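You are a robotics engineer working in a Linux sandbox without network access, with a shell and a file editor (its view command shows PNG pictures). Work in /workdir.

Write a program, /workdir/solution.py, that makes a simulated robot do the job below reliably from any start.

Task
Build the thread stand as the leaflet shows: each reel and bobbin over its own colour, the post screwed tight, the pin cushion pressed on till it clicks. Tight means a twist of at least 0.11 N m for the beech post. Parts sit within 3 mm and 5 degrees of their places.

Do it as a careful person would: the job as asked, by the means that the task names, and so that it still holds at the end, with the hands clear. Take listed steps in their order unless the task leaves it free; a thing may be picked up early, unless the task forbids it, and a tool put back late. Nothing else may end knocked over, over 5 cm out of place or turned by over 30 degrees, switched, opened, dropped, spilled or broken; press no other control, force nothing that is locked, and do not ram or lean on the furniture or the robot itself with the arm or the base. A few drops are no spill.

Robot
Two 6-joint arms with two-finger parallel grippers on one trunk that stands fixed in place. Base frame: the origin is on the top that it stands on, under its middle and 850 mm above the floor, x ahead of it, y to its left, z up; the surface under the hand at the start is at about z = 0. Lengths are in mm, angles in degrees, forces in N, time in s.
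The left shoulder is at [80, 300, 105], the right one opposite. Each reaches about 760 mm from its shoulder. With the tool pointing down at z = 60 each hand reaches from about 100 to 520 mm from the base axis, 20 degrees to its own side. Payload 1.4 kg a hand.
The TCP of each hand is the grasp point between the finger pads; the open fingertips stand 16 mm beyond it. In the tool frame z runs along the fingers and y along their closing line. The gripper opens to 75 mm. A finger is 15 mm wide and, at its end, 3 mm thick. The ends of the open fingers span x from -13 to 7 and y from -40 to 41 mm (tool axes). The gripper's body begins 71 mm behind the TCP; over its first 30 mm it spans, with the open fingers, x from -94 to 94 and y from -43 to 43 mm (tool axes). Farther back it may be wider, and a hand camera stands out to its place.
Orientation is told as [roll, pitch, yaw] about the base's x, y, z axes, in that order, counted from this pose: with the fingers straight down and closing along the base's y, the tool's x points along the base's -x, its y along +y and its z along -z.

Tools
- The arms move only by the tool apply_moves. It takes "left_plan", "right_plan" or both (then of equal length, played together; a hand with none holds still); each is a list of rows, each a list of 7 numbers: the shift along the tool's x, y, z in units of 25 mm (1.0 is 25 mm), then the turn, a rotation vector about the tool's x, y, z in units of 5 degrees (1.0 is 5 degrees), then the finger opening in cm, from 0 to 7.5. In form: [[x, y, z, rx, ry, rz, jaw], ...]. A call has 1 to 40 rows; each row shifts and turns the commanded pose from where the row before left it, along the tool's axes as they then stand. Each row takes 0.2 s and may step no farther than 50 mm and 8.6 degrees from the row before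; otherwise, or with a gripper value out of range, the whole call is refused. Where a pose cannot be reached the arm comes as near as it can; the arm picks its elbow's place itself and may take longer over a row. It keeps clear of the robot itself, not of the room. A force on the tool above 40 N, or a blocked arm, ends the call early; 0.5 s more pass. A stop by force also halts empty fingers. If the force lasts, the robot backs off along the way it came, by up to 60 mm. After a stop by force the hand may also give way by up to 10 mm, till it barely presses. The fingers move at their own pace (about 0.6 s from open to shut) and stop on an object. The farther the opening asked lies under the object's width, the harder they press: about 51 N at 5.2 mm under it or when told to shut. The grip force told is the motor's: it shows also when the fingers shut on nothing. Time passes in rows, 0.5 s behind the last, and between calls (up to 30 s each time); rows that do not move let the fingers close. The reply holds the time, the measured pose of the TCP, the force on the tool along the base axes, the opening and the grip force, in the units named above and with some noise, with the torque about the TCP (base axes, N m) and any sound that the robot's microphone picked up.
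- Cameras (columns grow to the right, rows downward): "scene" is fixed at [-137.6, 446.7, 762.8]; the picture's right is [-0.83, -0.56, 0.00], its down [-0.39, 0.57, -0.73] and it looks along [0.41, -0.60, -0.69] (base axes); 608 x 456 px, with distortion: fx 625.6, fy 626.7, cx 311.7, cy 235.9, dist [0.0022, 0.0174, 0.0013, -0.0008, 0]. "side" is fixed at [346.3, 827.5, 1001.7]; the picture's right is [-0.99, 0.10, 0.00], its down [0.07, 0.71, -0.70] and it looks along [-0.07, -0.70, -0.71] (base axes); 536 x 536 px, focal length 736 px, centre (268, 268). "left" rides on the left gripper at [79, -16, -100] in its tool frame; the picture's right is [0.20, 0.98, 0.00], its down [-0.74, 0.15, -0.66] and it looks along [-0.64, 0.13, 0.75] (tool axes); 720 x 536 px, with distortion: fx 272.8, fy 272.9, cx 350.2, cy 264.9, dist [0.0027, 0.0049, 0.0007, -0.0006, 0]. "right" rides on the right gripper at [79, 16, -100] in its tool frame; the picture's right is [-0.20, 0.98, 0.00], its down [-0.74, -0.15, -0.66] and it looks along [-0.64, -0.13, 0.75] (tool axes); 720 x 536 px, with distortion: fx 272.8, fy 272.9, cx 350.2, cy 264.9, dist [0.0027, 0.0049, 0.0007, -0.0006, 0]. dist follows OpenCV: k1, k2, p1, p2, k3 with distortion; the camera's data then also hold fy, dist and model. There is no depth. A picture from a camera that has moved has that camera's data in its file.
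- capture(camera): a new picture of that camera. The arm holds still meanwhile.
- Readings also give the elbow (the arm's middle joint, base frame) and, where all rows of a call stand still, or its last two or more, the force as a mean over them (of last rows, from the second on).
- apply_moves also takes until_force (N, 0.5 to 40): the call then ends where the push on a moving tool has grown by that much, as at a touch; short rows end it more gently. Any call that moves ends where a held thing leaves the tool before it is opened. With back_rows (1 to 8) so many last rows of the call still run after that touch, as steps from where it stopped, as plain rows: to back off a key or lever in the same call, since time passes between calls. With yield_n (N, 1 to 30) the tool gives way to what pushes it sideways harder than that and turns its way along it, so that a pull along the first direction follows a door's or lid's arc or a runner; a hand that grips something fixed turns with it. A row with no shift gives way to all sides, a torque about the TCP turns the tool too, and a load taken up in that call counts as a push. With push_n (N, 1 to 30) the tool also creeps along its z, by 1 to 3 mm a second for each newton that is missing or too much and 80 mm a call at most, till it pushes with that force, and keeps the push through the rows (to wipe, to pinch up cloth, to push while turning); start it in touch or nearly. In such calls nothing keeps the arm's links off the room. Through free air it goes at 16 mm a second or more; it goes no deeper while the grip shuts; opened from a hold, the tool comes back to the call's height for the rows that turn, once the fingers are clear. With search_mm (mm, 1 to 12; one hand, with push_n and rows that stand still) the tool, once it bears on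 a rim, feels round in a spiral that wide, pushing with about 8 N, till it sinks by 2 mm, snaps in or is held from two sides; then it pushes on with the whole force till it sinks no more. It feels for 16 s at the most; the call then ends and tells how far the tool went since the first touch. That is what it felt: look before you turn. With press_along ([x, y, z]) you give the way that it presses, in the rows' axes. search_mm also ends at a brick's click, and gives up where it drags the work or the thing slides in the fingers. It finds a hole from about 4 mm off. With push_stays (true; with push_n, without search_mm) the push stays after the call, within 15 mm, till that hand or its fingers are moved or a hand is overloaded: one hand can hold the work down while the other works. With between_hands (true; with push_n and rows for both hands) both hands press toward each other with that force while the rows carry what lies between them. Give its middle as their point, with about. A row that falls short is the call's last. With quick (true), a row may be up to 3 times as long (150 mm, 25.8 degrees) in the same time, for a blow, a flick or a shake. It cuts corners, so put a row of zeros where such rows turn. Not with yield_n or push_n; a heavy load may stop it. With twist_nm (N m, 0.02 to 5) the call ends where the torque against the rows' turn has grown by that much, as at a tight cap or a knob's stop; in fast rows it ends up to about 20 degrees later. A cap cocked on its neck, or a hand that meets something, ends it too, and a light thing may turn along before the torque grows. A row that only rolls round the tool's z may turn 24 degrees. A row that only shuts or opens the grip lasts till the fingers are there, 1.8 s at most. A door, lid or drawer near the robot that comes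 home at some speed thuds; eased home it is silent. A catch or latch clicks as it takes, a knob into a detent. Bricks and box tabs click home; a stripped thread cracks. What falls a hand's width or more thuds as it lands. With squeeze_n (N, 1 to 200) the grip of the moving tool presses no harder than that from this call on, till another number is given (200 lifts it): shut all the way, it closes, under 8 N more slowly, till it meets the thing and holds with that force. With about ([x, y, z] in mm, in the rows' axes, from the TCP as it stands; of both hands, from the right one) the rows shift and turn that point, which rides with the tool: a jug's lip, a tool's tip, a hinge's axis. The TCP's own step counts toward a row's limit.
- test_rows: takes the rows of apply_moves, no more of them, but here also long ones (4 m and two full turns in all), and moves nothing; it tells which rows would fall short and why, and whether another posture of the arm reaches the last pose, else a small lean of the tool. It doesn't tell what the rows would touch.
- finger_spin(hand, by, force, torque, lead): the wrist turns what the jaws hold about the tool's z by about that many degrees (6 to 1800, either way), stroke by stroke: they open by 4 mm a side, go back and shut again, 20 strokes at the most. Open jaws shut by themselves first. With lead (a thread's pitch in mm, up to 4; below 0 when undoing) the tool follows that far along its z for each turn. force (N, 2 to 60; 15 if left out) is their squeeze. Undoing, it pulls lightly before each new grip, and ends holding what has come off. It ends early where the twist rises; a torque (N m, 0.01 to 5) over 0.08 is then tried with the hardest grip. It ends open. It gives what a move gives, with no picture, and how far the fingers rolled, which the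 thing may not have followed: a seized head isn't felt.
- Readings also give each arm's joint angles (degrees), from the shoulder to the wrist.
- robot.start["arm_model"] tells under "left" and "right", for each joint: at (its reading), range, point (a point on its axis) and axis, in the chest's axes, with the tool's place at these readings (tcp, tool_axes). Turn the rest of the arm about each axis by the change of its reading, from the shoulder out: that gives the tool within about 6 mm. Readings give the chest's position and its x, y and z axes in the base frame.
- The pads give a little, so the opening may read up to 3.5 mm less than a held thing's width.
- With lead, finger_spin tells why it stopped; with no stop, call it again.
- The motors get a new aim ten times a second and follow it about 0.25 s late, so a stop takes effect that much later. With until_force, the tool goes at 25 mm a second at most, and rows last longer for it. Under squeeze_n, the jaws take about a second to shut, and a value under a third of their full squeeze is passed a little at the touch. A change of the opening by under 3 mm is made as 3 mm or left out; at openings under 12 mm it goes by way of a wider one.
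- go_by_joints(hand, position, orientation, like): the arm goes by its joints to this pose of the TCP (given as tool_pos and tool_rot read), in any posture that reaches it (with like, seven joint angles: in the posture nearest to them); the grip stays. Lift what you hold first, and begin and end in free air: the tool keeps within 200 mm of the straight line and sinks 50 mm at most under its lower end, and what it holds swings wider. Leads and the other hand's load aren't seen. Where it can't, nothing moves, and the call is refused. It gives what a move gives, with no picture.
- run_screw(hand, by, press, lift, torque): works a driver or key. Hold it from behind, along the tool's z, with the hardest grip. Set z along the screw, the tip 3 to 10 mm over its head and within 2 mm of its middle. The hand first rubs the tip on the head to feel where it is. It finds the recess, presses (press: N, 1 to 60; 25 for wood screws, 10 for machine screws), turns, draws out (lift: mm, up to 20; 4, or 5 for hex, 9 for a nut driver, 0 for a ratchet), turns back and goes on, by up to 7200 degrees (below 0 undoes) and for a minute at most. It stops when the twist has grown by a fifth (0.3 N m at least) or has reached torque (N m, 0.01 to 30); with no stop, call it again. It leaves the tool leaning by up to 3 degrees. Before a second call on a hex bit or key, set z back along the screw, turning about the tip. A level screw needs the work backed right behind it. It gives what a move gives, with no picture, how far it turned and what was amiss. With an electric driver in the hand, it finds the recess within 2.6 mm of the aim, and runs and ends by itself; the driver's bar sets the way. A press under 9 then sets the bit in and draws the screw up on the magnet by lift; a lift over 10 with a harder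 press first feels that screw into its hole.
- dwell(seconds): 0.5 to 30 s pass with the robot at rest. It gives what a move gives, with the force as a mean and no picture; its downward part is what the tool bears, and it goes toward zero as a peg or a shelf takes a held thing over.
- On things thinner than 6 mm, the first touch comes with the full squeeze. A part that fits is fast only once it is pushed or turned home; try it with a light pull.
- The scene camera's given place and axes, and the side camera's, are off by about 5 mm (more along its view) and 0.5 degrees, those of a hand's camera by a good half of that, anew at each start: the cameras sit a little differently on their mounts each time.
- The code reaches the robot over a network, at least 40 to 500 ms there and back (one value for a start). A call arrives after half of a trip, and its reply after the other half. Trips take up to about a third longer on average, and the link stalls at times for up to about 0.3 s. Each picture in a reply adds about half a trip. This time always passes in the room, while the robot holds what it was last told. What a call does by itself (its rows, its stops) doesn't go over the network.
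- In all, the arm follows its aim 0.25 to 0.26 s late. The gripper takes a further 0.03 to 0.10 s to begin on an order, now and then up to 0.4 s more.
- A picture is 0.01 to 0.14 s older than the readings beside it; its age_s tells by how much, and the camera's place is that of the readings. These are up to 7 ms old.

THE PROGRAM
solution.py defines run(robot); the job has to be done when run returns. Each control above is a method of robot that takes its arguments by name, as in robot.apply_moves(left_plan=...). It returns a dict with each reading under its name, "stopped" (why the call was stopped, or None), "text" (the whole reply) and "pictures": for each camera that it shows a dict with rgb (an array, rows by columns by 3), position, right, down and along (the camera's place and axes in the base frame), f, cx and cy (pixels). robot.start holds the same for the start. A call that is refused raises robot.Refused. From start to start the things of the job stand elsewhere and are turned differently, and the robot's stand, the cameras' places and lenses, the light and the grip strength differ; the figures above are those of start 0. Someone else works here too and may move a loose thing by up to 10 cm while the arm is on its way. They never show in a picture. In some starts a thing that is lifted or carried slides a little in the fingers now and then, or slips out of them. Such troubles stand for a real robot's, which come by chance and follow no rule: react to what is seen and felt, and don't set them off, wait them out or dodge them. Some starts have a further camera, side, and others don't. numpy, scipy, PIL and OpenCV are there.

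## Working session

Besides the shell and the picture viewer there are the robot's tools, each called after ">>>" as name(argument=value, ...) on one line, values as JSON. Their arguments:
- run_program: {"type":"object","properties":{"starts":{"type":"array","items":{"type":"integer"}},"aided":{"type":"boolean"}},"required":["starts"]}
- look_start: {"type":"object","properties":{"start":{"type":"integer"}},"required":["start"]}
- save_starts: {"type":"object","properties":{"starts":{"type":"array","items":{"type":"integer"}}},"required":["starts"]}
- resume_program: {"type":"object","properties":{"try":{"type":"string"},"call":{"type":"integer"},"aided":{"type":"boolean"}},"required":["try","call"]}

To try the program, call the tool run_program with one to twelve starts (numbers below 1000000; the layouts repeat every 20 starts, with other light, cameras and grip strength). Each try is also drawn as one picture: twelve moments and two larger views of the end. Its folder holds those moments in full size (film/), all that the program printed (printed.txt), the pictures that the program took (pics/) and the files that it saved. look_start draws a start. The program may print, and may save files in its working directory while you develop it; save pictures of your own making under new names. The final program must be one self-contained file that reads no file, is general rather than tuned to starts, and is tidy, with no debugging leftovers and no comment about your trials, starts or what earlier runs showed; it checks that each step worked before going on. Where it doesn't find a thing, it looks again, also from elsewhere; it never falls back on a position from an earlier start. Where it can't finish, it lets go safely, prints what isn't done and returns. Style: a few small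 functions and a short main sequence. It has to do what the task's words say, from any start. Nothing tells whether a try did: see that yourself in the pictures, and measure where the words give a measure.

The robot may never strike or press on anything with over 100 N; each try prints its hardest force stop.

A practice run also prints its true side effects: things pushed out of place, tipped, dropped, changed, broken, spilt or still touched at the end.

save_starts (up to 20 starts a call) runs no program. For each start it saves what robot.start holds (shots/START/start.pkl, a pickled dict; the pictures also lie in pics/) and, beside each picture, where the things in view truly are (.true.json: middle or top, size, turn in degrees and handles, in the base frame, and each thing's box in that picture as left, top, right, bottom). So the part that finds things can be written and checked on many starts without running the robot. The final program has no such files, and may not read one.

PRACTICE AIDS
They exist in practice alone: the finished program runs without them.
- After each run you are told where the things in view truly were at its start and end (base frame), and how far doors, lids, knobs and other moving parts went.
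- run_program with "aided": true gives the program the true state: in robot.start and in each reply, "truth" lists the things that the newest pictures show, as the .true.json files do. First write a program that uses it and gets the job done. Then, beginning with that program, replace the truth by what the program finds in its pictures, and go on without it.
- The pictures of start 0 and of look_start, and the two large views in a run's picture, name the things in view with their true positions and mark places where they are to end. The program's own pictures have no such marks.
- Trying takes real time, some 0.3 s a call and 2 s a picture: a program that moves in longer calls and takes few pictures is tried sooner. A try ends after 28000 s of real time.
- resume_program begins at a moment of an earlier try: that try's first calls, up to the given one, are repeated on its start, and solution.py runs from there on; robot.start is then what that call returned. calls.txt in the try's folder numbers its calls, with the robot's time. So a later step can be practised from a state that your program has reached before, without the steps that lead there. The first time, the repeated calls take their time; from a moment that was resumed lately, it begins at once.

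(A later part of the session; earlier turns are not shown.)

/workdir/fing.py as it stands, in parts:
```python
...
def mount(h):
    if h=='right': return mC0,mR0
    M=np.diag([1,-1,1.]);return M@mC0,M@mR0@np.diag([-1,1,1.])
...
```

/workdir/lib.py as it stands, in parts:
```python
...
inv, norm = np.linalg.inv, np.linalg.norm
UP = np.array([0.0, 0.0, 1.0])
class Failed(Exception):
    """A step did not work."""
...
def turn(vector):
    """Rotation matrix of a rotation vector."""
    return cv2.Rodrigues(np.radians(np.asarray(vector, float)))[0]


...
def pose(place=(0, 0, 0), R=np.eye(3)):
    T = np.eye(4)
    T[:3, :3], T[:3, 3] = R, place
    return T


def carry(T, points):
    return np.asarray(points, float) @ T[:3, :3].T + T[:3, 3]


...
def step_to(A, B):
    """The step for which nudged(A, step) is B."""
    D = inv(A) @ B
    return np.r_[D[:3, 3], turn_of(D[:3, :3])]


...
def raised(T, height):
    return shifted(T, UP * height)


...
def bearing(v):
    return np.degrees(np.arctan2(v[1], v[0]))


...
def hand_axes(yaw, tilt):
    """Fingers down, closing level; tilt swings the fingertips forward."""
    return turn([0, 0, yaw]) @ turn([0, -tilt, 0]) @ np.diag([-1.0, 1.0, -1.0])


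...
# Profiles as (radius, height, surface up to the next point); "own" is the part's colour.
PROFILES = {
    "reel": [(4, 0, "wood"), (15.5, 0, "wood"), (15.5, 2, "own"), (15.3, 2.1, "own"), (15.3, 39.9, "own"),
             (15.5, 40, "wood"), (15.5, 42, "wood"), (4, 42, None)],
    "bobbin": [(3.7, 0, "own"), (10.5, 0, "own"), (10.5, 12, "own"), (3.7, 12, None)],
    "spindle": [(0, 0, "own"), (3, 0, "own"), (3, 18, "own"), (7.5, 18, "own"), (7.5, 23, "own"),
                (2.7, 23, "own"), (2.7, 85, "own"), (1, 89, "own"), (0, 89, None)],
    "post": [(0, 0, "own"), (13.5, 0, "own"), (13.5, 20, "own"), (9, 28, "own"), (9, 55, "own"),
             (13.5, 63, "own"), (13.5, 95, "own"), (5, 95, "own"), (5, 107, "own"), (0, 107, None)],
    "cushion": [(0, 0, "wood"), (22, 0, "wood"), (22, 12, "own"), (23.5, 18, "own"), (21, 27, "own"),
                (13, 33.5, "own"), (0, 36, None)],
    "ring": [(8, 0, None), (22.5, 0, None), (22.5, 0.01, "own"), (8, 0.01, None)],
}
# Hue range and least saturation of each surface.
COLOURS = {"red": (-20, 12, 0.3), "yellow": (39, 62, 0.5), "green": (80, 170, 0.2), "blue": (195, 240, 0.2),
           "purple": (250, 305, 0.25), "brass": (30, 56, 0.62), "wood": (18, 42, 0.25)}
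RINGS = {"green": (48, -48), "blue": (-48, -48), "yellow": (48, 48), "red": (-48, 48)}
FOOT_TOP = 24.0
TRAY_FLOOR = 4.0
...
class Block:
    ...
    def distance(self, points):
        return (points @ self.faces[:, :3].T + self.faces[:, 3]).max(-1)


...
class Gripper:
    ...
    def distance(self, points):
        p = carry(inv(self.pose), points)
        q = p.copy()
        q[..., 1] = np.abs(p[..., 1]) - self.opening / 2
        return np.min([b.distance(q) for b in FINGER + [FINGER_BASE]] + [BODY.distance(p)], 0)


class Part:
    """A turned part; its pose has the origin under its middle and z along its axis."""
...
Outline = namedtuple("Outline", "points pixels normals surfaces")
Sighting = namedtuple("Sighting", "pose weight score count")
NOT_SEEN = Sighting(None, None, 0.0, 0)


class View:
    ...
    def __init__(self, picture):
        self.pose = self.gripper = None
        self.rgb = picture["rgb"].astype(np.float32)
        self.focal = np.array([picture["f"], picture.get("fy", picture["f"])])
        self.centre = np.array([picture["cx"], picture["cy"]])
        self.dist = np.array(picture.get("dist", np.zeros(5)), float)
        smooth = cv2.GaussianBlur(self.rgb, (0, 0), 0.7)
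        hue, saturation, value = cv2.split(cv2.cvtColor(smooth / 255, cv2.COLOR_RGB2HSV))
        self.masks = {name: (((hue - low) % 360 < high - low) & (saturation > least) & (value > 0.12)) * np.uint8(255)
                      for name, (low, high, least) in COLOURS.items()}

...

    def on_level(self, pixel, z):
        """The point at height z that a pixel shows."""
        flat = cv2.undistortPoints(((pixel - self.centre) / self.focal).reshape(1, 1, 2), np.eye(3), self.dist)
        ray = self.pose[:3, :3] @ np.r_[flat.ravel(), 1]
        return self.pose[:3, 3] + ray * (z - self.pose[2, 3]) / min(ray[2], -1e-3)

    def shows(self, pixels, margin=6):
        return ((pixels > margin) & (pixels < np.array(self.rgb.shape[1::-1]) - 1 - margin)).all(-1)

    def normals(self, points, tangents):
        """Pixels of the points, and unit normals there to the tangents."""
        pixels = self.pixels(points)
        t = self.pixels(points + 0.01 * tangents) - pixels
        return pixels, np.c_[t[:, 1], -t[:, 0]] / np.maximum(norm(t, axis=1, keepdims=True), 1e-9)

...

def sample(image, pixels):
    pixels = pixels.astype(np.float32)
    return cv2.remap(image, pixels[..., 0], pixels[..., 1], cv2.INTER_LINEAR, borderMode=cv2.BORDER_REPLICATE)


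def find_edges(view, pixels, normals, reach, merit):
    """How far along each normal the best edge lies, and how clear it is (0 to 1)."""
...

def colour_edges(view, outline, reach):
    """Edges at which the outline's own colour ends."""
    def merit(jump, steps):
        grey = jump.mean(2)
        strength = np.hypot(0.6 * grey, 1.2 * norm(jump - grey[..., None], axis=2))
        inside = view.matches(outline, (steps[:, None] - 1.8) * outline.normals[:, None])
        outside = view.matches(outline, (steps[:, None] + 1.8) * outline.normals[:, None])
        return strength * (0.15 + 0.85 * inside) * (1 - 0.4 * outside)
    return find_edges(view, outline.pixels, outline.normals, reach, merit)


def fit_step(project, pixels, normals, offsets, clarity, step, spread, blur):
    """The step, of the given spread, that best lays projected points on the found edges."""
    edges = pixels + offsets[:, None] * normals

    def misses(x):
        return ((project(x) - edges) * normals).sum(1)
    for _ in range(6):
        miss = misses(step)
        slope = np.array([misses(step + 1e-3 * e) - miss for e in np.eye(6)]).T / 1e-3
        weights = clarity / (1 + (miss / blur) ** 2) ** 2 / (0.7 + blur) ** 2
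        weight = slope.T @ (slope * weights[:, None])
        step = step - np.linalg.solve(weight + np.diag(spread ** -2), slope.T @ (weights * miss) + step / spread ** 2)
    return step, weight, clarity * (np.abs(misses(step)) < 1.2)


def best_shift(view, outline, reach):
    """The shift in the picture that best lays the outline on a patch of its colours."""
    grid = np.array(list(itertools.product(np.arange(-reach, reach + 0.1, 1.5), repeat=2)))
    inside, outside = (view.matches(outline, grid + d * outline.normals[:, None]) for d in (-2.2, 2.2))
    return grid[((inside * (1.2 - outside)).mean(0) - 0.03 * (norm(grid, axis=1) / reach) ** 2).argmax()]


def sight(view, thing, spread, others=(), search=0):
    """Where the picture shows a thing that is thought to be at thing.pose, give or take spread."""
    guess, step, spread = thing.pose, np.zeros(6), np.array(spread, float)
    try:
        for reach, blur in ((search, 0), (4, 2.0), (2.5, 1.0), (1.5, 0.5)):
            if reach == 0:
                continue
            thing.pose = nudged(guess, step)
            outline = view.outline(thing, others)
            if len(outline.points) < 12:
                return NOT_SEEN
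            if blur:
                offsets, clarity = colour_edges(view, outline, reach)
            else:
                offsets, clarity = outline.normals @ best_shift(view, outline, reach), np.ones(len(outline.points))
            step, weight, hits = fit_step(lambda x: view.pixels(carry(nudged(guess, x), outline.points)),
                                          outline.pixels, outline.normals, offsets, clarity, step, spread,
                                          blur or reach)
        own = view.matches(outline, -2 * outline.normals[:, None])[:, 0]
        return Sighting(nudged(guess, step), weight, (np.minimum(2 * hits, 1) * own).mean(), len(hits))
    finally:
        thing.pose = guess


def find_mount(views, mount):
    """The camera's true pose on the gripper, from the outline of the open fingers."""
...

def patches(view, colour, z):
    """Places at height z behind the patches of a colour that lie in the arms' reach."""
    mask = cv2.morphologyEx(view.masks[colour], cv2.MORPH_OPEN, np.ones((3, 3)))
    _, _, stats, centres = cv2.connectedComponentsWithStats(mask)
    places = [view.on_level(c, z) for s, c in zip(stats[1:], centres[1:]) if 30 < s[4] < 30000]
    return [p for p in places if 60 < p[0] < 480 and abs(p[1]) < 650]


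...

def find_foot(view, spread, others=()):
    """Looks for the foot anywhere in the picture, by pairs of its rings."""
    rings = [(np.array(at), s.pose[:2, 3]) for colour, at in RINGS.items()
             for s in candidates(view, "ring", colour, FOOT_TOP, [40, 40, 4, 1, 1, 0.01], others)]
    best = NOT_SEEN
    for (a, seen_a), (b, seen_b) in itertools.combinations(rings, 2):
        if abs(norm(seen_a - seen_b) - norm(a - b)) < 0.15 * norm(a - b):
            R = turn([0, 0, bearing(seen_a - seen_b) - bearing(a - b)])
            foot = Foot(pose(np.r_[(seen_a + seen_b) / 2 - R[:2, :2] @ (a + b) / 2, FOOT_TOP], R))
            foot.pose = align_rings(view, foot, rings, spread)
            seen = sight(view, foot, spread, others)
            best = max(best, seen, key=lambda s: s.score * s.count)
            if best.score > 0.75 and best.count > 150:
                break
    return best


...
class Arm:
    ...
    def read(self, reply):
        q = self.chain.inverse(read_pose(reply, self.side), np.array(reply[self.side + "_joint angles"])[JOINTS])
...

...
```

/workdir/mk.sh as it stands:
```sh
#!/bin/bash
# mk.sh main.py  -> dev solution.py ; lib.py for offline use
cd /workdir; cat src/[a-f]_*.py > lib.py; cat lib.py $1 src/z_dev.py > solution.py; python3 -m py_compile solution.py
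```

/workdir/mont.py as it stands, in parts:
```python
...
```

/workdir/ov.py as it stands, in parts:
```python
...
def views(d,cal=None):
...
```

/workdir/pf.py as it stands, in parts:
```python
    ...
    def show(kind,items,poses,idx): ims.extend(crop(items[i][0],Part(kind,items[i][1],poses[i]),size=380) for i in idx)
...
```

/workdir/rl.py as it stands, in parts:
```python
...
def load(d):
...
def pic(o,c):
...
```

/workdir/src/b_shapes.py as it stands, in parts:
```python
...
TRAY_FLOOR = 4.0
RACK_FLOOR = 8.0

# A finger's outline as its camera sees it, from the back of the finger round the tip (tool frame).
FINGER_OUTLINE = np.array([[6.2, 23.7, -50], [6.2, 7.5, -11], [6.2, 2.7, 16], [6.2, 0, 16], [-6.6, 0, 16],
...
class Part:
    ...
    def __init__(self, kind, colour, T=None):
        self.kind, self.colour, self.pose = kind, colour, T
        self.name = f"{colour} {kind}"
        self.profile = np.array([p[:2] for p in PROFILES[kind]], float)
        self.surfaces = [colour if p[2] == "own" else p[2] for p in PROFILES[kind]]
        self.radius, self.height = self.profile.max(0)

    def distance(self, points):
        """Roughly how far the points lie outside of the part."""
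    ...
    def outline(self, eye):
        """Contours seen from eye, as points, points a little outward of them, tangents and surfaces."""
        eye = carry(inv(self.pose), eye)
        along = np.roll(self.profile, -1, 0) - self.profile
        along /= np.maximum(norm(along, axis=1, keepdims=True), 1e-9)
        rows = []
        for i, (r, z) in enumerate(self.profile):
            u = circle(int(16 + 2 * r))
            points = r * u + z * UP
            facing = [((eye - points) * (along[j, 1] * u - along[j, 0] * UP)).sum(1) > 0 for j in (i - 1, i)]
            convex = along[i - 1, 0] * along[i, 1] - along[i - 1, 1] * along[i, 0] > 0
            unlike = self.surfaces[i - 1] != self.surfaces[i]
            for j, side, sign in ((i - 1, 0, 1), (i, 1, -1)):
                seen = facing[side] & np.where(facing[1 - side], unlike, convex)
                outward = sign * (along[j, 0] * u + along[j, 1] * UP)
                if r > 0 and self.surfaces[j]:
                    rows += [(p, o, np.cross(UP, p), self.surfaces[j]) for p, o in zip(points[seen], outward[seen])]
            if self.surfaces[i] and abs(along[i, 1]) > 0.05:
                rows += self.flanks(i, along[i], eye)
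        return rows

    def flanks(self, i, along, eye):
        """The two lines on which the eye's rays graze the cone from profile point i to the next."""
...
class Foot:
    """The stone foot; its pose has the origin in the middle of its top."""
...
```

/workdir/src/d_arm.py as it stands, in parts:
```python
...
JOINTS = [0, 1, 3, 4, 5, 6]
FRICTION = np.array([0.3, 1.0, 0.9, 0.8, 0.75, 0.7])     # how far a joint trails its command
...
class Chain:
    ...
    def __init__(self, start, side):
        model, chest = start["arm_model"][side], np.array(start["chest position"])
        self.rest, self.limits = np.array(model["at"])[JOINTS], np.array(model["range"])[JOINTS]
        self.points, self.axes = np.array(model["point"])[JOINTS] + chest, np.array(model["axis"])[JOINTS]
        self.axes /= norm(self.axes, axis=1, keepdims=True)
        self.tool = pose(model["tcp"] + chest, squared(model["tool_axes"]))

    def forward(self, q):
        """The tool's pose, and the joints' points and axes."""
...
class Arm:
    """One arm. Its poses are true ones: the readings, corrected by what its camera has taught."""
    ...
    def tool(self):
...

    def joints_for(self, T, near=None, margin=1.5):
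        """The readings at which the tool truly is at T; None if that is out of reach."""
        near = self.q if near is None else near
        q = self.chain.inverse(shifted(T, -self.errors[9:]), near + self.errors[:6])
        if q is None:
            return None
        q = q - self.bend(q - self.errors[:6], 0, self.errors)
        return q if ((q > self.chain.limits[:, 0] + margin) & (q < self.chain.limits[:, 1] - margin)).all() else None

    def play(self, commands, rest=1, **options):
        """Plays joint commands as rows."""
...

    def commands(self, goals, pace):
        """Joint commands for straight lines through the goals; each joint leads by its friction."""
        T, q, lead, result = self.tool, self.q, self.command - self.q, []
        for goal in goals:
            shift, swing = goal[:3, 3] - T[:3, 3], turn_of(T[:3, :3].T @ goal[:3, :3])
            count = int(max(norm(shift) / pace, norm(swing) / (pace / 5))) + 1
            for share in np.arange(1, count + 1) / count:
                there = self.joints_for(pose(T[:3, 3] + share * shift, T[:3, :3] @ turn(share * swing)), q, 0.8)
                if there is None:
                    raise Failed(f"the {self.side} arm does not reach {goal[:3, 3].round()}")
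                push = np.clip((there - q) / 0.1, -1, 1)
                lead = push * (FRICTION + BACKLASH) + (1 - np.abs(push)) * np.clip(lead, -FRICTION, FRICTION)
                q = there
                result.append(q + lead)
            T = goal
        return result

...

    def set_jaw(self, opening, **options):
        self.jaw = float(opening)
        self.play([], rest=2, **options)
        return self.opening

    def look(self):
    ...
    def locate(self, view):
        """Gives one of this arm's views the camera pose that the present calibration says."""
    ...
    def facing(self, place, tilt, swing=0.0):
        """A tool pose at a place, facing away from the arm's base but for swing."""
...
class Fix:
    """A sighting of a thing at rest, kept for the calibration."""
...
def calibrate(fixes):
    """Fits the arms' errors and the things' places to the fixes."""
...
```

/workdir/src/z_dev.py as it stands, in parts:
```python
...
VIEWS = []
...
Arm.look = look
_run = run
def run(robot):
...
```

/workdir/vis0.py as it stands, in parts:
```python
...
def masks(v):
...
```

View /workdir/v/m1.png

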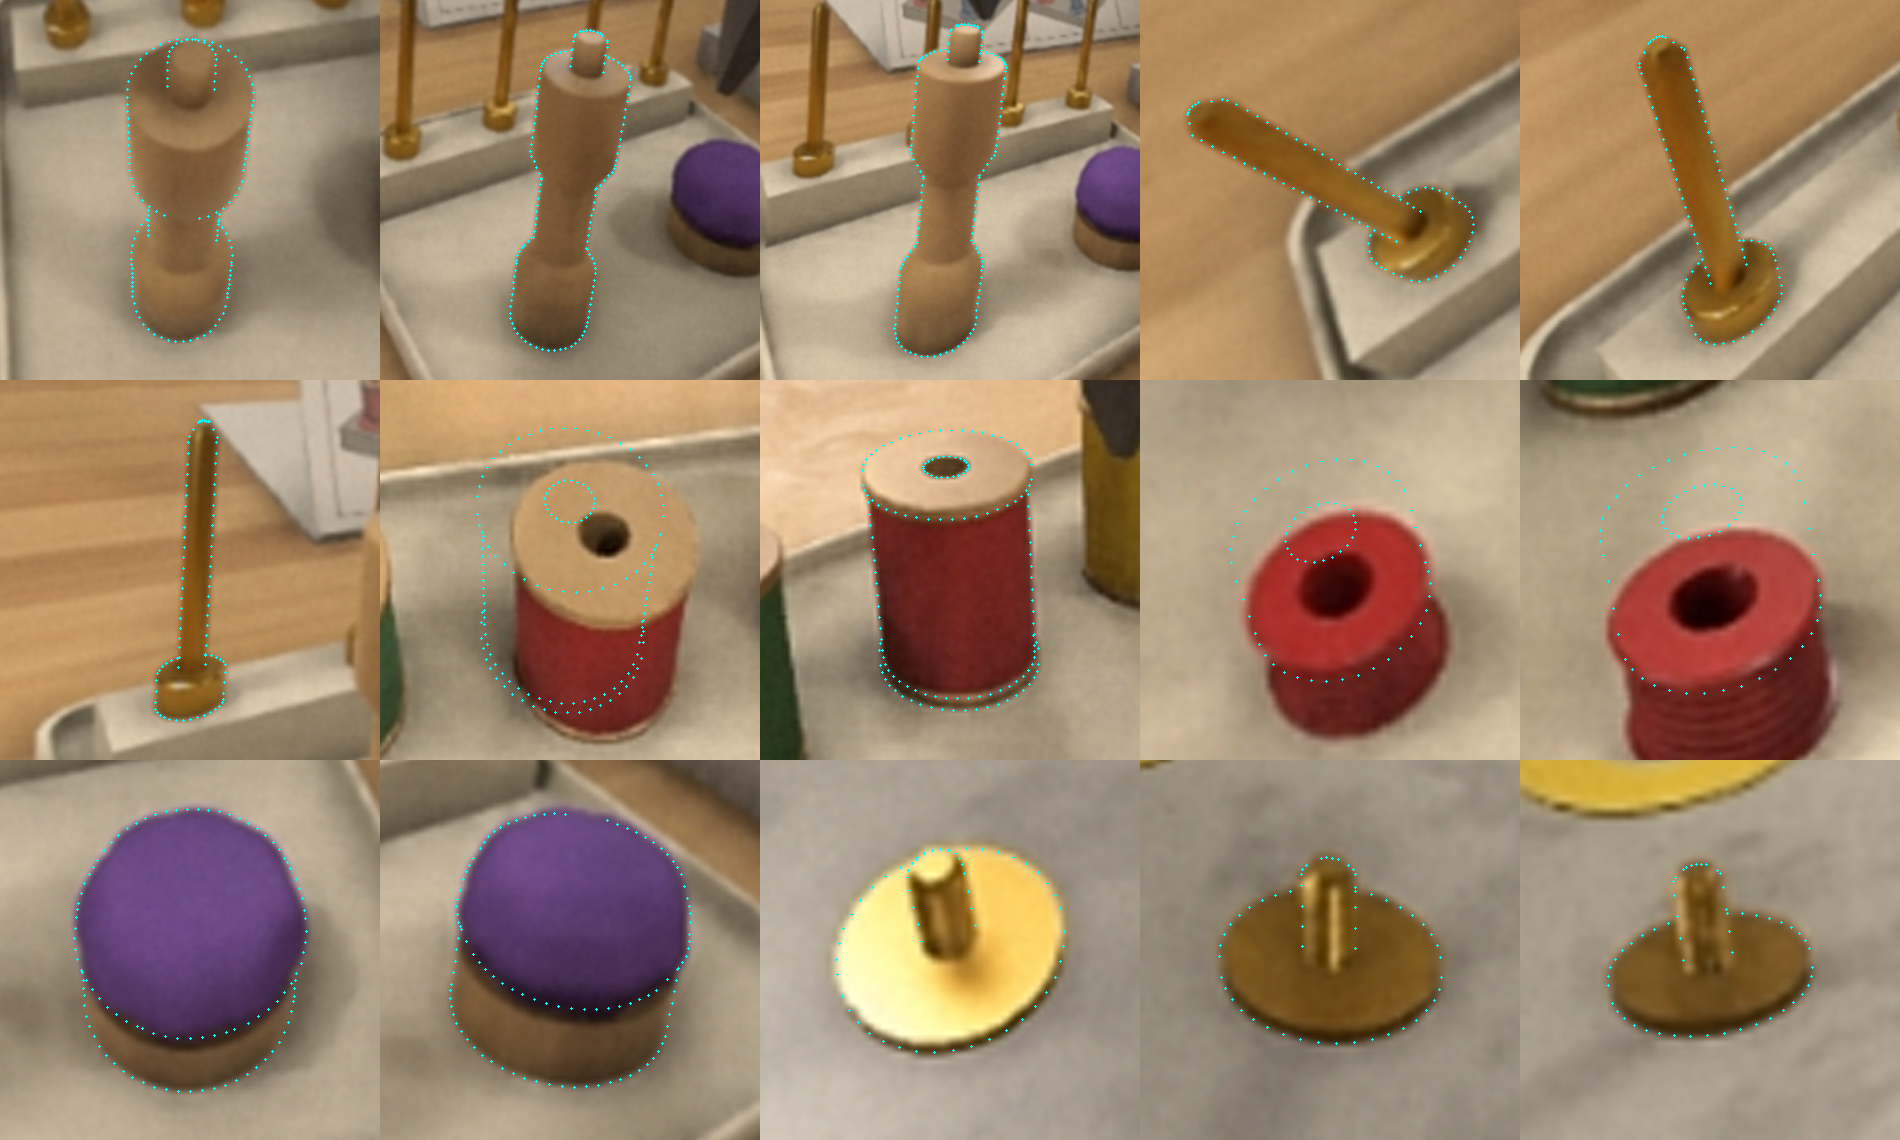

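```bash
cd /workdir && python3 - <<'E'
s=open('src/b_shapes.py').read()
i=s.index('PROFILES = {');j=s.index('# Hue range')
s=s[:i]+'''PROFILES = {
    "reel": [(4.1, 0, "wood"), (15.3, 0, "wood"), (15.3, 2.1, "wood"), (14.6, 2.1, "own"), (14.6, 39.9, "wood"),
             (15.3, 39.9, "wood"), (15.3, 42, "wood"), (4.1, 42, None)],
    "bobbin": [(4, 0, "own"), (10.2, 0, "own"), (10.2, 11.6, "own"), (4, 11.6, None)],
    "spindle": [(0, 0, "own"), (2, 0, "own"), (2.9, 1, "own"), (2.9, 18.1, "own"), (7, 18.1, "own"),
                (7, 26.6, "own"), (2.8, 26.6, "own"), (2.8, 85.4, "own"), (1.2, 89, "own"), (0, 89, None)],
    "post": [(0, 0, "own"), (13.1, 0, "own"), (13.1, 21.6, "own"), (8.7, 30.6, "own"), (8.7, 57, "own"),
             (13.1, 66.3, "own"), (13.1, 95.1, "own"), (4.9, 95.1, "own"), (4.9, 106, "own"), (3.9, 107, "own"),
             (0, 107, None)],
    "cushion": [(0, 0, "wood"), (22, 0, "wood"), (22, 15.5, "wood"), (21, 15.5, "own"), (23.2, 19.5, "own"),
                (22.5, 24.5, "own"), (20.5, 29.5, "own"), (10, 34.5, "own"), (0, 36, None)],
    "ring": [(8, 0, None), (22.5, 0, None), (22.5, 0.01, "own"), (8, 0.01, None)],
}
'''+s[j:]
s=s.replace("FOOT_TOP = 24.0","FOOT_TOP = 27.0")
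open('src/b_shapes.py','w').write(s)

s=open('src/c_vision.py').read()
s=s.replace('''        smooth = cv2.GaussianBlur(self.rgb, (0, 0), 0.7)
''','''        smooth = cv2.GaussianBlur(self.rgb, (0, 0), 0.7)
        self.tones = np.log(smooth + 25)
''')
i=s.index('    def on_level(');j=s.index('    def shows(')
s=s[:i]+'''    def on_level(self, pixels, z):
        """The points at height z that the pixels show."""
        flat = cv2.undistortPoints(((pixels - self.centre) / self.focal).reshape(-1, 1, 2), np.eye(3), self.dist)
        rays = np.c_[flat[:, 0], np.ones(len(flat))] @ self.pose[:3, :3].T
        return self.pose[:3, 3] + rays * (z - self.pose[2, 3]) / np.minimum(rays[:, 2:], -1e-3)

'''+s[j:]
i=s.index('    def normals(');j=s.index('def sample(')
s=s[:i]+'''    def normals(self, points, tangents, outward=None):
        """Pixels of the points, and unit normals there to the tangents."""
        pixels = self.pixels(points)
        t = self.pixels(points + 0.01 * tangents) - pixels
        normals = t[..., ::-1] * [1, -1] / np.maximum(norm(t, axis=-1, keepdims=True), 1e-9)
        if outward is not None:
            normals *= np.sign((normals * (self.pixels(points + 0.01 * outward) - pixels)).sum(-1, keepdims=True))
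        return pixels, normals

    def outline(self, thing, others):
        """The part of a thing's outline that nothing hides."""
        points, outward, tangents, surfaces = contour(thing, self.pose[:3, 3], [self.gripper, *others])
        R = thing.pose[:3, :3]
        pixels, normals = self.normals(carry(thing.pose, points), tangents @ R.T, outward @ R.T)
        seen = self.shows(pixels)
        return Outline(points[seen], pixels[seen], normals[seen], surfaces[seen])

    def matches(self, pixels, surfaces):
        """Whether each row of pixels shows the colour of its surface."""
        result = np.zeros(pixels.shape[:2])
        for name in set(surfaces):
            result[surfaces == name] = sample(self.masks[name], pixels[surfaces == name]) / 255
        return result

    def evidence(self, pixels, normals, surfaces):
        """How well an outline suits the picture (0 to 1), for each column of places of its points."""
        inner, outer = pixels - 2 * normals, pixels + 2 * normals
        strength = np.minimum(contrast(sample(self.tones, outer) - sample(self.tones, inner)) / 0.25, 1)
        return (strength * self.matches(inner, surfaces) * (1 - 0.3 * self.matches(outer, surfaces))).mean(0)


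def contour(thing, eye, others):
    """The points of a thing's outline that are in sight from eye, in its own frame."""
    points, outward, tangents, surfaces = map(np.array, zip(*thing.outline(eye)))
    world, seen = carry(thing.pose, points), np.ones(len(points), bool)
    rays = world[:, None] + (eye - world)[:, None] * np.linspace(0.1, 0.9, 50)[:, None] ** 2
    for solid in {thing, *others}:
        seen[seen] = solid.distance(rays[seen]).min(1) > (-0.2 if solid is thing else 0.8)
    return points[seen], outward[seen], tangents[seen], surfaces[seen]


def contrast(jump):
    grey = jump.mean(-1)
    return np.hypot(0.6 * grey, 1.2 * norm(jump - grey[..., None], axis=-1))


'''+s[j:]
i=s.index('def colour_edges(');j=s.index('def fit_step(')
s=s[:i]+'''def colour_edges(view, outline, reach):
    """Edges at which the outline's own colour ends."""
    def merit(jump, steps):
        inside, outside = (view.matches(outline.pixels[:, None] + (steps[:, None] + d) * outline.normals[:, None],
                                        outline.surfaces) for d in (-1.8, 1.8))
        return contrast(jump) * (0.15 + 0.85 * inside) * (1 - 0.4 * outside)
    return find_edges(view, outline.pixels, outline.normals, reach, merit)


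'''+s[j:]
i=s.index('def best_shift(');j=s.index('def sight(')
s=s[:i]+'''def best_shift(view, outline, reach):
    """The shift in the picture that suits the outline best."""
    grid = np.array(list(itertools.product(np.arange(-reach, reach + 0.1, 1.5), repeat=2)))
    merit = view.evidence(outline.pixels[:, None] + grid, outline.normals[:, None], outline.surfaces)
    return grid[(merit - 0.03 * (norm(grid, axis=1) / reach) ** 2).argmax()]


'''+s[j:]
s=s.replace("own = view.matches(outline, -2 * outline.normals[:, None])[:, 0]","own = view.matches((outline.pixels - 2 * outline.normals)[:, None], outline.surfaces)[:, 0]")
i=s.index('def patches(');j=s.index('def find_foot(')
s=s[:i]+'''def likely_places(view, part, floor, count):
    """The places on a floor at which an upright part suits the picture best."""
    eye = view.pose[:3, 3]
    wide = cv2.dilate(view.masks[part.colour], np.ones((17, 17) if part.kind == "ring" else (7, 7)))
    pixels = 2.0 * np.argwhere(wide[::2, ::2])[:, ::-1]
    places = view.on_level(np.r_[pixels, [[0, 0]]], floor + part.height / 2)[:-1] - UP * part.height / 2
    places = places[(np.abs(places[:, :2] - WORK_MIDDLE) < WORK_REACH).all(1)]
    away = places[:, :2] - eye[:2]
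    ranges, merit = norm(away, axis=1), np.zeros(len(places))
    for band in np.unique(ranges[ranges < 450] // 30):
        here = ranges // 30 == band
        part.pose = pose([eye[0] + 30 * band + 15, eye[1], floor])
        *vectors, surfaces = (a[::2] for a in contour(part, eye, []))
        x, y = (away[here] / ranges[here, None]).T
        axes = np.array([[x, y, 0 * x], [-y, x, 0 * x], [0 * x, 0 * x, 0 * x + 1]], np.float32)
        points, outward, tangents = (np.einsum("pi,ijn->pnj", v, axes) for v in vectors)
        merit[here] = view.evidence(*view.normals(points + places[here], tangents, outward), surfaces)
    best = []
    while len(best) < count and merit.max(initial=0) > 0.25:
        best.append(places[merit.argmax()])
        merit[norm(places - best[-1], axis=1) < 20] = 0
    return best


def candidates(view, kind, colour, floor, spread, others=(), count=3):
    """Sightings of upright parts of one kind and colour anywhere in the picture, the best first."""
    part, found = Part(kind, colour), []
    for place in likely_places(view, part, floor, count):
        part.pose = pose(place)
        found.append(sight(view, part, spread, others))
    return sorted((s for s in found if s.score > 0.35), key=lambda s: -s.score)


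'''+s[j:]
s=s.replace('''NOT_SEEN = Sighting(None, None, 0.0, 0)
''','''NOT_SEEN = Sighting(None, None, 0.0, 0)
WORK_MIDDLE, WORK_REACH = np.array([280, 0]), np.array([200, 600])
''')
s=s.replace("[40, 40, 4, 1, 1, 0.01], others)","[20, 20, 20, 4, 4, 0.01], others)")
s=s.replace("rings = [(np.array(at), s.pose[:2, 3]) for","rings = [(np.array(at), view.on_level(view.pixels(s.pose[:3, 3]), FOOT_TOP)[0, :2]) for")
open('src/c_vision.py','w').write(s)
E
cat src/[a-f]_*.py > lib.py
cat > t5.py <<'E'
from ov import *
import time
st,arms,V=views('004_start17',1)
for i in (3,5,7,9,24,39,41,43,45,60,68):
    v=V[i];t=time.time();print(i,v.arm.side)
    for kind,cols,floor,n in (('reel',RINGS,4,3),('bobbin',RINGS,4,3),('spindle',['brass'],8,6),('post',['wood'],4,4),('cushion',['purple'],4,2)):
        o=[]
        for c in cols:
            o+=[f'{c[0]}({s.pose[0,3]:.0f},{s.pose[1,3]:.0f},{s.pose[2,3]:.0f}) {s.score:.2f}/{s.count}' for s in candidates(v,kind,c,floor,[6,6,3,1,1,.01],count=n)]
        if o: print('  ',kind,' '.join(o))
    print('   %.1fs'%(time.time()-t))
E
python3 t5.py
```

```text
3 right
   reel b(326,-204,2) 0.70/162 y(324,-354,4) 0.75/162
   bobbin g(256,-304,5) 1.00/68 b(256,-354,4) 1.00/68 y(257,-203,4) 1.00/44 r(256,-254,5) 0.88/68
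   1.8s
5 right
   reel g(328,-253,3) 0.64/167 b(329,-203,3) 0.59/165 y(327,-354,3) 0.63/165 r(328,-304,3) 0.70/167
   bobbin g(259,-303,5) 1.00/68 g(348,-103,4) 0.36/55 b(259,-354,4) 1.00/68 y(260,-202,3) 1.00/68 y(345,12,4) 0.36/68 r(259,-253,4) 1.00/68
   spindle b(340,86,7) 0.79/111 b(339,128,9) 0.73/110 b(339,172,8) 0.71/110 b(349,103,8) 0.52/100 b(349,150,8) 0.48/110 b(363,128,7) 0.46/109
   post w(353,179,4) 0.35/136
   cushion p(265,114,4) 0.78/132
   2.4s
7 right
   reel g(331,-252,3) 0.62/167 b(333,-201,2) 0.67/167 r(331,-302,3) 0.72/150
   bobbin y(263,-200,3) 1.00/68 r(261,-251,4) 1.00/68
   spindle b(345,92,7) 0.82/107 b(344,135,9) 0.75/85 b(356,154,8) 0.58/87 b(371,126,7) 0.51/91 b(357,107,7) 0.51/106 b(376,183,8) 0.49/83
   post w(320,83,4) 0.40/111 w(356,140,4) 0.37/81
   2.0s
9 right
   reel b(331,-201,3) 0.73/131
   spindle b(346,181,7) 0.80/110 b(344,92,7) 0.80/110 b(345,136,7) 0.78/112 b(345,223,9) 0.77/110 b(354,154,8) 0.49/110 b(356,249,8) 0.46/110
   post w(369,253,4) 0.40/136
   cushion p(268,118,4) 0.74/65
   1.7s
24 right
   reel g(326,-254,3) 0.68/162 b(328,-203,1) 0.72/164 y(327,-355,2) 0.62/163 y(326,-254,3) 0.49/162 r(326,-304,3) 0.65/162
   bobbin g(257,-303,5) 0.98/64 b(257,-354,4) 0.98/68 y(258,-204,4) 1.00/30 r(257,-254,4) 0.94/51
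   1.8s
39 left
   spindle b(343,232,7) 0.77/104 b(341,100,7) 0.77/108 b(342,143,7) 0.76/107 b(343,187,7) 0.73/107 b(354,80,8) 0.52/98 b(355,129,8) 0.44/108
   post w(267,211,4) 0.37/92
   1.3s
41 left
   reel b(330,-197,1) 0.61/171
   bobbin y(365,-9,4) 0.35/68 r(251,-7,4) 0.36/68
   spindle b(344,230,7) 0.77/108 b(343,186,7) 0.77/107 b(342,142,8) 0.72/108 b(358,134,8) 0.42/108 b(374,179,8) 0.40/109 b(368,231,8) 0.39/109
   post w(267,209,4) 0.50/142 w(344,241,4) 0.36/123
   cushion p(266,126,5) 0.79/102
   2.0s
43 left
   bobbin g(366,-108,4) 0.36/68 g(348,-123,4) 0.35/68 y(262,-196,4) 0.61/46 y(351,-24,4) 0.36/68 y(367,-6,3) 0.35/68 r(261,-247,4) 0.55/55
   spindle b(344,185,6) 0.80/108 b(344,140,7) 0.72/108 b(343,96,8) 0.71/80 b(343,229,8) 0.69/107 b(365,236,8) 0.44/107 b(362,186,8) 0.42/108
   post w(268,207,4) 0.62/146 w(366,93,4) 0.43/67
   cushion p(267,124,4) 0.82/101
   1.9s
45 left
   reel g(329,-247,4) 0.45/172 b(331,-200,2) 0.60/169 r(329,-298,3) 0.50/172
   bobbin g(260,-298,3) 0.94/68 g(348,-122,4) 0.41/59 y(261,-197,3) 1.00/68 r(260,-248,3) 0.98/68 r(325,-301,3) 0.40/68
   spindle b(345,228,7) 0.79/107 b(344,139,6) 0.79/105 b(345,184,7) 0.78/108 b(343,95,7) 0.77/96 b(362,93,8) 0.54/87 b(370,143,8) 0.41/109
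   post w(269,207,4) 0.47/134
   cushion p(267,123,4) 0.80/99
   2.1s
60 left
   reel b(328,-192,5) 0.54/171
   spindle b(344,230,6) 0.77/107 b(343,185,7) 0.74/107 b(342,141,7) 0.73/108 b(362,130,8) 0.47/108 b(372,229,8) 0.43/108 b(371,177,8) 0.41/107
   post w(267,208,4) 0.62/142
   cushion p(266,125,4) 0.77/103
   1.9s
68 left
   bobbin g(360,-112,3) 0.51/43 b(252,-109,4) 0.36/59
   spindle b(343,138,7) 0.78/106 b(344,183,7) 0.77/105 b(344,227,8) 0.75/106 b(342,94,8) 0.72/106 b(363,134,8) 0.38/101 b(361,83,8) 0.38/105
   post w(268,206,4) 0.53/132
   cushion p(266,123,4) 0.74/86
   1.9s
```

```bash
cd /workdir && python3 - <<'E'
s=open('src/b_shapes.py').read()
s=s.replace('''        self.radius, self.height = self.profile.max(0)
''','''        self.radius, self.height = self.profile.max(0)
        self.sunk = PIN_LENGTH if kind == "spindle" else 0.0
''')
s=s.replace('''                rows += self.flanks(i, along[i], eye)
        return rows
''','''                rows += self.flanks(i, along[i], eye)
        return [row for row in rows if row[0][2] >= self.sunk]
''')
s=s.replace("RACK_FLOOR = 8.0\n","RACK_FLOOR = 8.0\nPIN_LENGTH = 18.0\n")
open('src/b_shapes.py','w').write(s)

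s=open('src/d_arm.py').read()
s=s.replace('''        self.rest, self.limits = np.array(model["at"])[JOINTS], np.array(model["range"])[JOINTS]
''','''        self.rest, self.limits = np.array(model["at"])[JOINTS], np.array(model["range"], float)[JOINTS]
        self.limits[1, 0], self.limits[2, 1] = -40, 128     # folded farther, the hand would meet the shoulder
''')
i=s.index('    def commands(');j=s.index('    def set_jaw(')
s=s[:i]+'''    def commands(self, stops, pace):
        """Commands that take the joints through the stops; each joint leads by its friction."""
        q, lead, result = self.q, self.command - self.q, []
        for stop in stops:
            step = step_to(self.chain.forward(q)[0], self.chain.forward(stop)[0])
            count = int(max(norm(step[:3]) / pace, norm(step[3:]) / (pace / 5))) + 1
            push = np.clip((stop - q) / 0.15, -1, 1)
            lead = push * FRICTION + (1 - np.abs(push)) * np.clip(lead, -FRICTION, FRICTION)
            result += [q + (stop - q) * (i + 1) / count + lead for i in range(count)]
            q = stop
        return result

    def move(self, *goals, pace=30.0, **options):
        stops = [self.q]
        for goal in goals:
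            stops.append(self.joints_for(goal, stops[-1]))
            if stops[-1] is None:
                raise Failed(f"the {self.side} arm does not reach {goal[:3, 3].round()}")
        return self.play(self.commands(stops[1:], pace), **options)

'''+s[j:]
s=s.replace("def joints_for(self, T, near=None, margin=1.5)","def joints_for(self, T, near=None, margin=1.3)")
open('src/d_arm.py','w').write(s)
E
cat > src/e_bench.py <<'E'


# ---------------------------------------------------------------- the bench

# Kind, colour, how many, and the height on which they stand at first.
KIT = [("post", "wood", 1, TRAY_FLOOR), ("spindle", "brass", 4, RACK_FLOOR), ("cushion", "purple", 1, TRAY_FLOOR)] + [
    (kind, colour, 1, TRAY_FLOOR) for kind in ("reel", "bobbin") for colour in RINGS]
# Views of the whole bench: distance from the arm's base, bearing inward, height, tilt, swing.
OVERVIEW = [(250, -12, 185, 12, 0), (290, 5, 180, 15, 25), (220, 25, 175, 5, 0), (250, 50, 180, 10, 0),
            (300, 45, 175, 18, -20)]
# Views of the foot: distance before it, to its side, height, tilt, swing.
CLOSE_VIEWS = [(30, 40, 170, 18, 20), (70, -40, 150, 30, -25), (20, -30, 120, 20, 25), (40, 30, 100, 27, -20),
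               (90, 0, 120, 40, 0), (-10, 0, 110, 10, 0), (0, 0, 70, 20, 0)]
UPRIGHT = [6, 6, 3, 1, 1, 0.01]
TRAVEL_HEIGHT = 215.0


def overview_pose(arm, distance, inward, height, tilt, swing=0):
    place = arm.base + distance * turn([0, 0, -inward * np.sign(arm.base[1])])[:2, 0]
    return arm.facing(np.r_[place, height], tilt, swing)


def above(arm, place, least_tilt=10, height=TRAVEL_HEIGHT):
    """A pose for travelling over everything, as upright as the arm can hold it."""
    for tilt in range(int(least_tilt), 60, 3):
        T = arm.facing(np.r_[place[:2], height], tilt)
        if arm.joints_for(T, margin=4) is not None:
            return T
    raise Failed(f"the {arm.side} arm does not reach over {np.round(place[:2])}")


def park(arm):
    arm.move(above(arm, arm.tool[:3, 3]), overview_pose(arm, 240, -25, 210, 15))


class Bench:
    """The arms, and what they know of the foot and the parts."""

    def __init__(self, robot):
        self.arms = [Arm(robot, side) for side in ("right", "left")]
        self.foot, self.parts = Foot(), []

    def survey(self):
        """Calibrates both arms on the foot, then finds the parts."""
        views, fixes = [], []
        for arm in self.arms:
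            arm.move(above(arm, arm.tool[:3, 3], height=175))
            park(arm)
        for arm in self.arms:
            views += self.study_foot(arm, fixes)
            park(arm)
        for view in views:
            view.arm.locate(view)
        for kind, colour, count, floor in KIT:
            self.parts += find_parts(views, kind, colour, count, floor, fixes)
        calibrate(fixes)

    def study_foot(self, arm, fixes):
        foot, views = self.foot, []
        for place in OVERVIEW:
            arm.move(overview_pose(arm, *place))
            views.append(arm.look())
        arm.mount = find_mount(views, arm.mount)
        for view in views:
            seen = find_foot(arm.locate(view), np.array([20, 20, 15, 4, 4, 4.0]))
            if seen.score > 0.7 and seen.count > 120:
                fixes.append(Fix(view, foot, seen))
                foot.pose = pose([*seen.pose[:2, 3], FOOT_TOP], turn([0, 0, bearing(seen.pose[:2, 0])]))
        if not any(fix.arm is arm for fix in fixes):
            raise Failed("the foot is not to be seen")
        for before, aside, height, tilt, swing in CLOSE_VIEWS:
            calibrate(fixes)
            middle = foot.pose[:3, 3]
            offset = turn([0, 0, bearing(middle[:2] - arm.base) + swing]) @ [-before, aside, height - FOOT_TOP]
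            T = arm.facing(middle + offset, tilt, swing)
            if arm.joints_for(T, margin=4) is not None:
                arm.move(T)
                views.append(arm.look())
                seen = sight(views[-1], foot, [8, 8, 8, 2, 2, 2], search=15)
                if seen.score > 0.7:
                    fixes.append(Fix(views[-1], foot, seen))
        calibrate(fixes)
        return views


def find_parts(views, kind, colour, count, floor, fixes):
    """The parts of one kind and colour on which the views agree best."""
    sightings = [(view, seen) for view in views for seen in candidates(view, kind, colour, floor, UPRIGHT, count=count + 2)]
    parts = []
    while sightings and len(parts) < count:
        places = np.array([seen.pose[:2, 3] for _, seen in sightings])
        votes = np.array([seen.score ** 4 * min(seen.count, 60) for _, seen in sightings])
        near = norm(places[:, None] - places, axis=2) < 9
        group = near[(near @ votes).argmax()]
        middle = np.average(places[group], 0, votes[group])
        parts.append(Part(kind, colour, pose([*middle, floor])))
        fixes += [Fix(view, parts[-1], seen) for view, seen in itertools.compress(sightings, group) if seen.score > 0.55]
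        sightings = list(itertools.compress(sightings, norm(places - middle, axis=1) > 30))
    return parts
E
cat > x2.py <<'E'

def run(robot):
    t0 = time.time()
    b = Bench(robot); b.survey()
    print('survey', time.time() - t0, b.foot.pose[:3, 3])
    for p in b.parts: print(p.name, p.pose[:3, 3], end='; ')
    R, L = b.arms
    print(R.errors, L.errors)
    pickle.dump([(a.errors, a.mount) for a in b.arms] + [b.foot.pose], open('cal.pkl', 'wb'))
    # gripper shape
    f = b.foot.pose[:3, 3]
    R.move(R.facing([215, -190, 190], 50, 15))
    for tilt, swing, w in [(15, -50, 75), (15, -50, 0), (20, 40, 0), (20, 40, 75), (20, 0, 30),(25,90,30)]:
        L.jaw = w
        L.move(L.facing([300, 10, 130], tilt, swing)); L.set_jaw(w); R.look()
        VIEWS[-1] += (L.tool, L.opening)
    L.jaw = 75; park(L)
    # go_by_joints
    def gbj(q):
        T = R.chain.forward(q)[0]
        M = T[:3, :3] @ hand_axes(0, 0).T
        rpy = np.degrees([np.arctan2(M[2, 1], M[2, 2]), -np.arcsin(M[2, 0]), np.arctan2(M[1, 0], M[0, 0])])
        t = R.reply['t']
        R.read(robot.go_by_joints(hand='right', position=T[:3, 3].tolist(), orientation=rpy.tolist(), like=np.insert(q, 2, 0).tolist()))
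        R.command = q
        print('gbj lag', R.command - R.q, round(R.reply['t'] - t, 1), R.reply['stopped'], R.reply['text'].split('\n')[0][:150])
    R.move(R.facing([280, -100, 120], 20))
    print('lag', R.command - R.q)
    gbj(R.q.copy()); gbj(R.q + 3); gbj(R.q - 3)
    for d in (3, -3, 3, -3):
        R.play([R.command + d]); print('lag', R.command - R.q)
    R.play([R.command - [0, 0, 0, 0, 0, 0], R.command + [0, 1, 0, 0, 0, 0]], until_force=1.0); print(R.reply['stopped'], R.command - R.q)
    # fine positioning
    rng = np.random.default_rng(0)
    for k in range(8):
        G = R.facing(np.array([280, -100, 100]) + rng.uniform(-30, 30, 3), 20, rng.uniform(-30, 30))
        R.move(raised(G, 40)); R.move(G); e = [R.tool[:3, 3] - G[:3, 3]]
        for i in range(3):
            R.move(G); e.append(R.tool[:3, 3] - G[:3, 3])
        print(*np.round(e, 1))
E
./mk.sh x2.py
```

```text
(no output)
```

>>> run_program(starts=[17], aided=true)

```text
start 17: the program ran to its end; ended at 90 s after 52 calls; force stops 0; side effects: none; picture: runs/005_start17/film.png
truly, at the start (base frame, mm): stone stand foot middle [300.0, -50.0, 21.0], turned -90.0 degrees; brass spindle middle [345.0, 232.0, 53.0], turned -90.0 degrees; red cotton reel middle [335.0, -300.0, 25.0], turned -90.0 degrees; red machine bobbin middle [265.0, -250.0, 10.0], turned -90.0 degrees; brass spindle middle [345.0, 187.0, 53.0], turned -90.0 degrees; blue cotton reel middle [335.0, -198.0, 25.0], turned -90.0 degrees; blue machine bobbin middle [265.0, -352.0, 10.0], turned -90.0 degrees; brass spindle middle [345.0, 143.0, 53.0], turned -90.0 degrees; yellow cotton reel middle [335.0, -352.0, 25.0], turned -90.0 degrees; yellow machine bobbin middle [265.0, -199.0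, 10.0], turned -90.0 degrees; brass spindle middle [345.0, 97.0, 53.0], turned -90.0 degrees; green cotton reel middle [335.0, -249.0, 25.0], turned -90.0 degrees; green machine bobbin middle [265.0, -301.0, 10.0], turned -90.0 degrees; beech post middle [268.0, 210.0, 58.0], turned -90.0 degrees; purple pin cushion middle [268.0, 125.0, 22.0], turned -90.0 degrees; reel tray middle [300.0, -275.0, 6.0], turned -90.0 degrees
truly, at the end (base frame, mm): stone stand foot middle [300.0, -50.0, 21.0], turned -90.0 degrees; brass spindle middle [345.0, 232.0, 53.0], turned -90.0 degrees; red cotton reel middle [335.0, -300.0, 25.0], turned -90.0 degrees; red machine bobbin middle [265.0, -250.0, 10.0], turned -90.0 degrees; brass spindle middle [345.0, 187.0, 53.0], turned -90.0 degrees; blue cotton reel middle [335.0, -198.0, 25.0], turned -90.0 degrees; blue machine bobbin middle [265.0, -352.0, 10.0], turned -90.0 degrees; brass spindle middle [345.0, 143.0, 53.0], turned -90.0 degrees; yellow cotton reel middle [335.0, -352.0, 25.0], turned -90.0 degrees; yellow machine bobbin middle [265.0, -199.0, 10.0], turned -90.0 degrees; brass spindle middle [345.0, 97.0, 53.0], turned -90.0 degrees; green cotton reel middle [335.0, -249.0, 25.0], turned -90.0 degrees; green machine bobbin middle [265.0, -301.0, 10.0], turned -90.0 degrees; beech post middle [268.0, 210.0, 58.0], turned -90.0 degrees; purple pin cushion middle [268.0, 125.0, 22.0], turned -90.0 degrees; reel tray middle [300.0, -275.0, 6.0], turned -90.0 degrees
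survey 145.82308268547058 [296.46 -52.5   27.  ]
wood post [267.38 208.57   4.  ]; brass spindle [342.34  94.28   8.  ]; brass spindle [343.11 139.61   8.  ]; brass spindle [343.35 184.5    8.  ]; brass spindle [343.88 229.61   8.  ]; purple cushion [265.62 122.77   4.  ]; green reel [ 328.15 -252.07    4.  ]; blue reel [ 328.78 -200.98    4.  ]; yellow reel [ 326.66 -353.49    4.  ]; red reel [ 327.63 -302.64    4.  ]; green bobbin [ 257.9  -302.56    4.  ]; blue bobbin [ 257.31 -353.34    4.  ]; yellow bobbin [ 259.59 -200.54    4.  ]; red bobbin [ 258.82 -251.35    4.  ]; [-0.59 -1.25 -0.44  0.9  -1.14  1.77  0.14  0.3   0.18  0.02 -1.39 -0.4 ] [ 0.96 -0.54 -1.65  0.47  0.76  2.19  0.06  0.26  0.13 -0.02  1.39 -2.35]
Traceback (most recent call last):
  File "solution.py", line 850, in run
    _run(tap)
    ~~~~^^^^^
  File "solution.py", line 794, in run
    R.move(R.facing([215, -190, 190], 50, 15))
    ~~~~~~^^^^^^^^^^^^^^^^^^^^^^^^^^^^^^^^^^^^
  File "solution.py", line 618, in move
    raise Failed(f"the {self.side} arm does not reach {goal[:3, 3].round()}")
<run_path>.Failed: the right arm does not reach [ 215. -190.  190.]
```

```bash
cd /workdir && mkdir -p cache && chmod 777 cache && cat > mk.sh <<'E'
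#!/bin/bash
# mk.sh main.py [run dir with cal.pkl ...] -> dev solution.py ; lib.py for offline use
cd /workdir; cat src/[a-f]_*.py > lib.py; m=$1; shift
python3 - "$@" > /tmp/cal.txt <<'P'
import sys,pickle
from lib import *
C={}
for d in sys.argv[1:]:
    k,c=pickle.load(open(f'runs/{d}/survey.pkl','rb'));C[k]=c
print('CACHE = '+repr(C))
P
cat lib.py $m /tmp/cal.txt src/z_dev.py > solution.py; python3 -m py_compile solution.py
E
python3 - <<'E'
s=open('/workdir/src/z_dev.py').read()
s=s.replace("_run = run","""_survey = Bench.survey
def survey(b):
    st = b.arms[0].robot.start
    key = repr((st['left_tool_pos'], st['right_tool_pos']))
    if key in CACHE:
        arms, foot, parts = CACHE[key]
        for a, (e, m) in zip(b.arms, arms):
            a.errors, a.mount = np.array(e), np.array(m)
            a.move(above(a, a.tool[:3, 3], height=175)); park(a)
        b.foot.pose = np.array(foot)
        b.parts = [Part(k, c, np.array(T)) for k, c, T in parts]
    else:
        _survey(b)
    c = ([(a.errors.tolist(), a.mount.tolist()) for a in b.arms], b.foot.pose.tolist(), [(p.kind, p.colour, p.pose.tolist()) for p in b.parts])
    pickle.dump((key, c), open('survey.pkl', 'wb'))
    pickle.dump([(a.errors, a.mount) for a in b.arms] + [b.foot.pose], open('cal.pkl', 'wb'))
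Bench.survey = survey
_run = run""")
open('/workdir/src/z_dev.py','w').write(s)
s=open('/workdir/src/e_bench.py').read()
s=s.replace('''                views.append(arm.look())
                seen = sight(views[-1], foot, [8, 8, 8, 2, 2, 2], search=15)
                if seen.score > 0.7:
                    fixes.append(Fix(views[-1], foot, seen))
''','''                view = arm.look()
                seen = sight(view, foot, [8, 8, 8, 2, 2, 2], search=15)
                if seen.score > 0.7:
                    fixes.append(Fix(view, foot, seen))
''')
open('/workdir/src/e_bench.py','w').write(s)
s=open('/workdir/x2.py').read()
s=s.replace("R.facing([215, -190, 190], 50, 15)","R.facing([230, -150, 170], 35, 15)")
open('/workdir/x2.py','w').write(s)
E
./mk.sh x2.py; python3 - <<'E'
from ov import *
st,arms,V=views('005_start17',1);R,L=arms.values()
print(R.joints_for(R.facing([230, -150, 170], 35, 15)))
for tilt, swing, w in [(15, -50, 75), (15, -50, 0), (20, 40, 0), (20, 40, 75), (20, 0, 30),(25,90,30)]: print(L.joints_for(L.facing([300, 10, 130], tilt, swing)))
import cProfile,pstats
v=list(V.values())[2]
cProfile.run("[candidates(v,k,c,f,UPRIGHT,count=n+2) for k,c,n,f in KIT]","/tmp/p");pstats.Stats('/tmp/p').sort_stats('cumtime').print_stats(14)
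E
```

```text
[ 37.21 -29.49 119.14  56.    79.94 -18.19]
[ 49.49  20.88  77.55  71.82  77.82 -51.13]
[ 49.49  20.88  77.55  71.82  77.82 -51.13]
[ 51.12  16.59  83.79  64.44 102.4   37.76]
[ 51.12  16.59  83.79  64.44 102.4   37.76]
[49.56 14.35 87.1  58.59 89.3  -2.05]
[ 54.14  25.06  72.01  85.16 114.15  93.03]
Wed Dec 30 23:40:52 2026    /tmp/p

         1747898 function calls in 2.673 seconds

   Ordered by: cumulative time
   List reduced from 169 to 14 due to restriction <14>

   ncalls  tottime  percall  cumtime  percall filename:lineno(function)
        1    0.000    0.000    2.673    2.673 {built-in method builtins.exec}
        1    0.000    0.000    2.673    2.673 <string>:1(<module>)
       11    0.000    0.000    2.673    0.243 /workdir/lib.py:438(candidates)
       11    0.063    0.006    1.701    0.155 /workdir/lib.py:414(likely_places)
      176    0.044    0.000    1.018    0.006 /workdir/lib.py:295(contour)
       30    0.002    0.000    0.971    0.032 /workdir/lib.py:363(sight)
      176    0.140    0.001    0.827    0.005 /workdir/lib.py:264(normals)
      176    0.080    0.000    0.783    0.004 /workdir/lib.py:167(outline)
     4398    0.471    0.000    0.764    0.000 /workdir/lib.py:247(pixels)
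       90    0.002    0.000    0.600    0.007 /workdir/lib.py:273(outline)
     8639    0.333    0.000    0.333    0.000 {method 'reduce' of 'numpy.ufunc' objects}
       90    0.020    0.000    0.313    0.003 /workdir/lib.py:341(fit_step)
```

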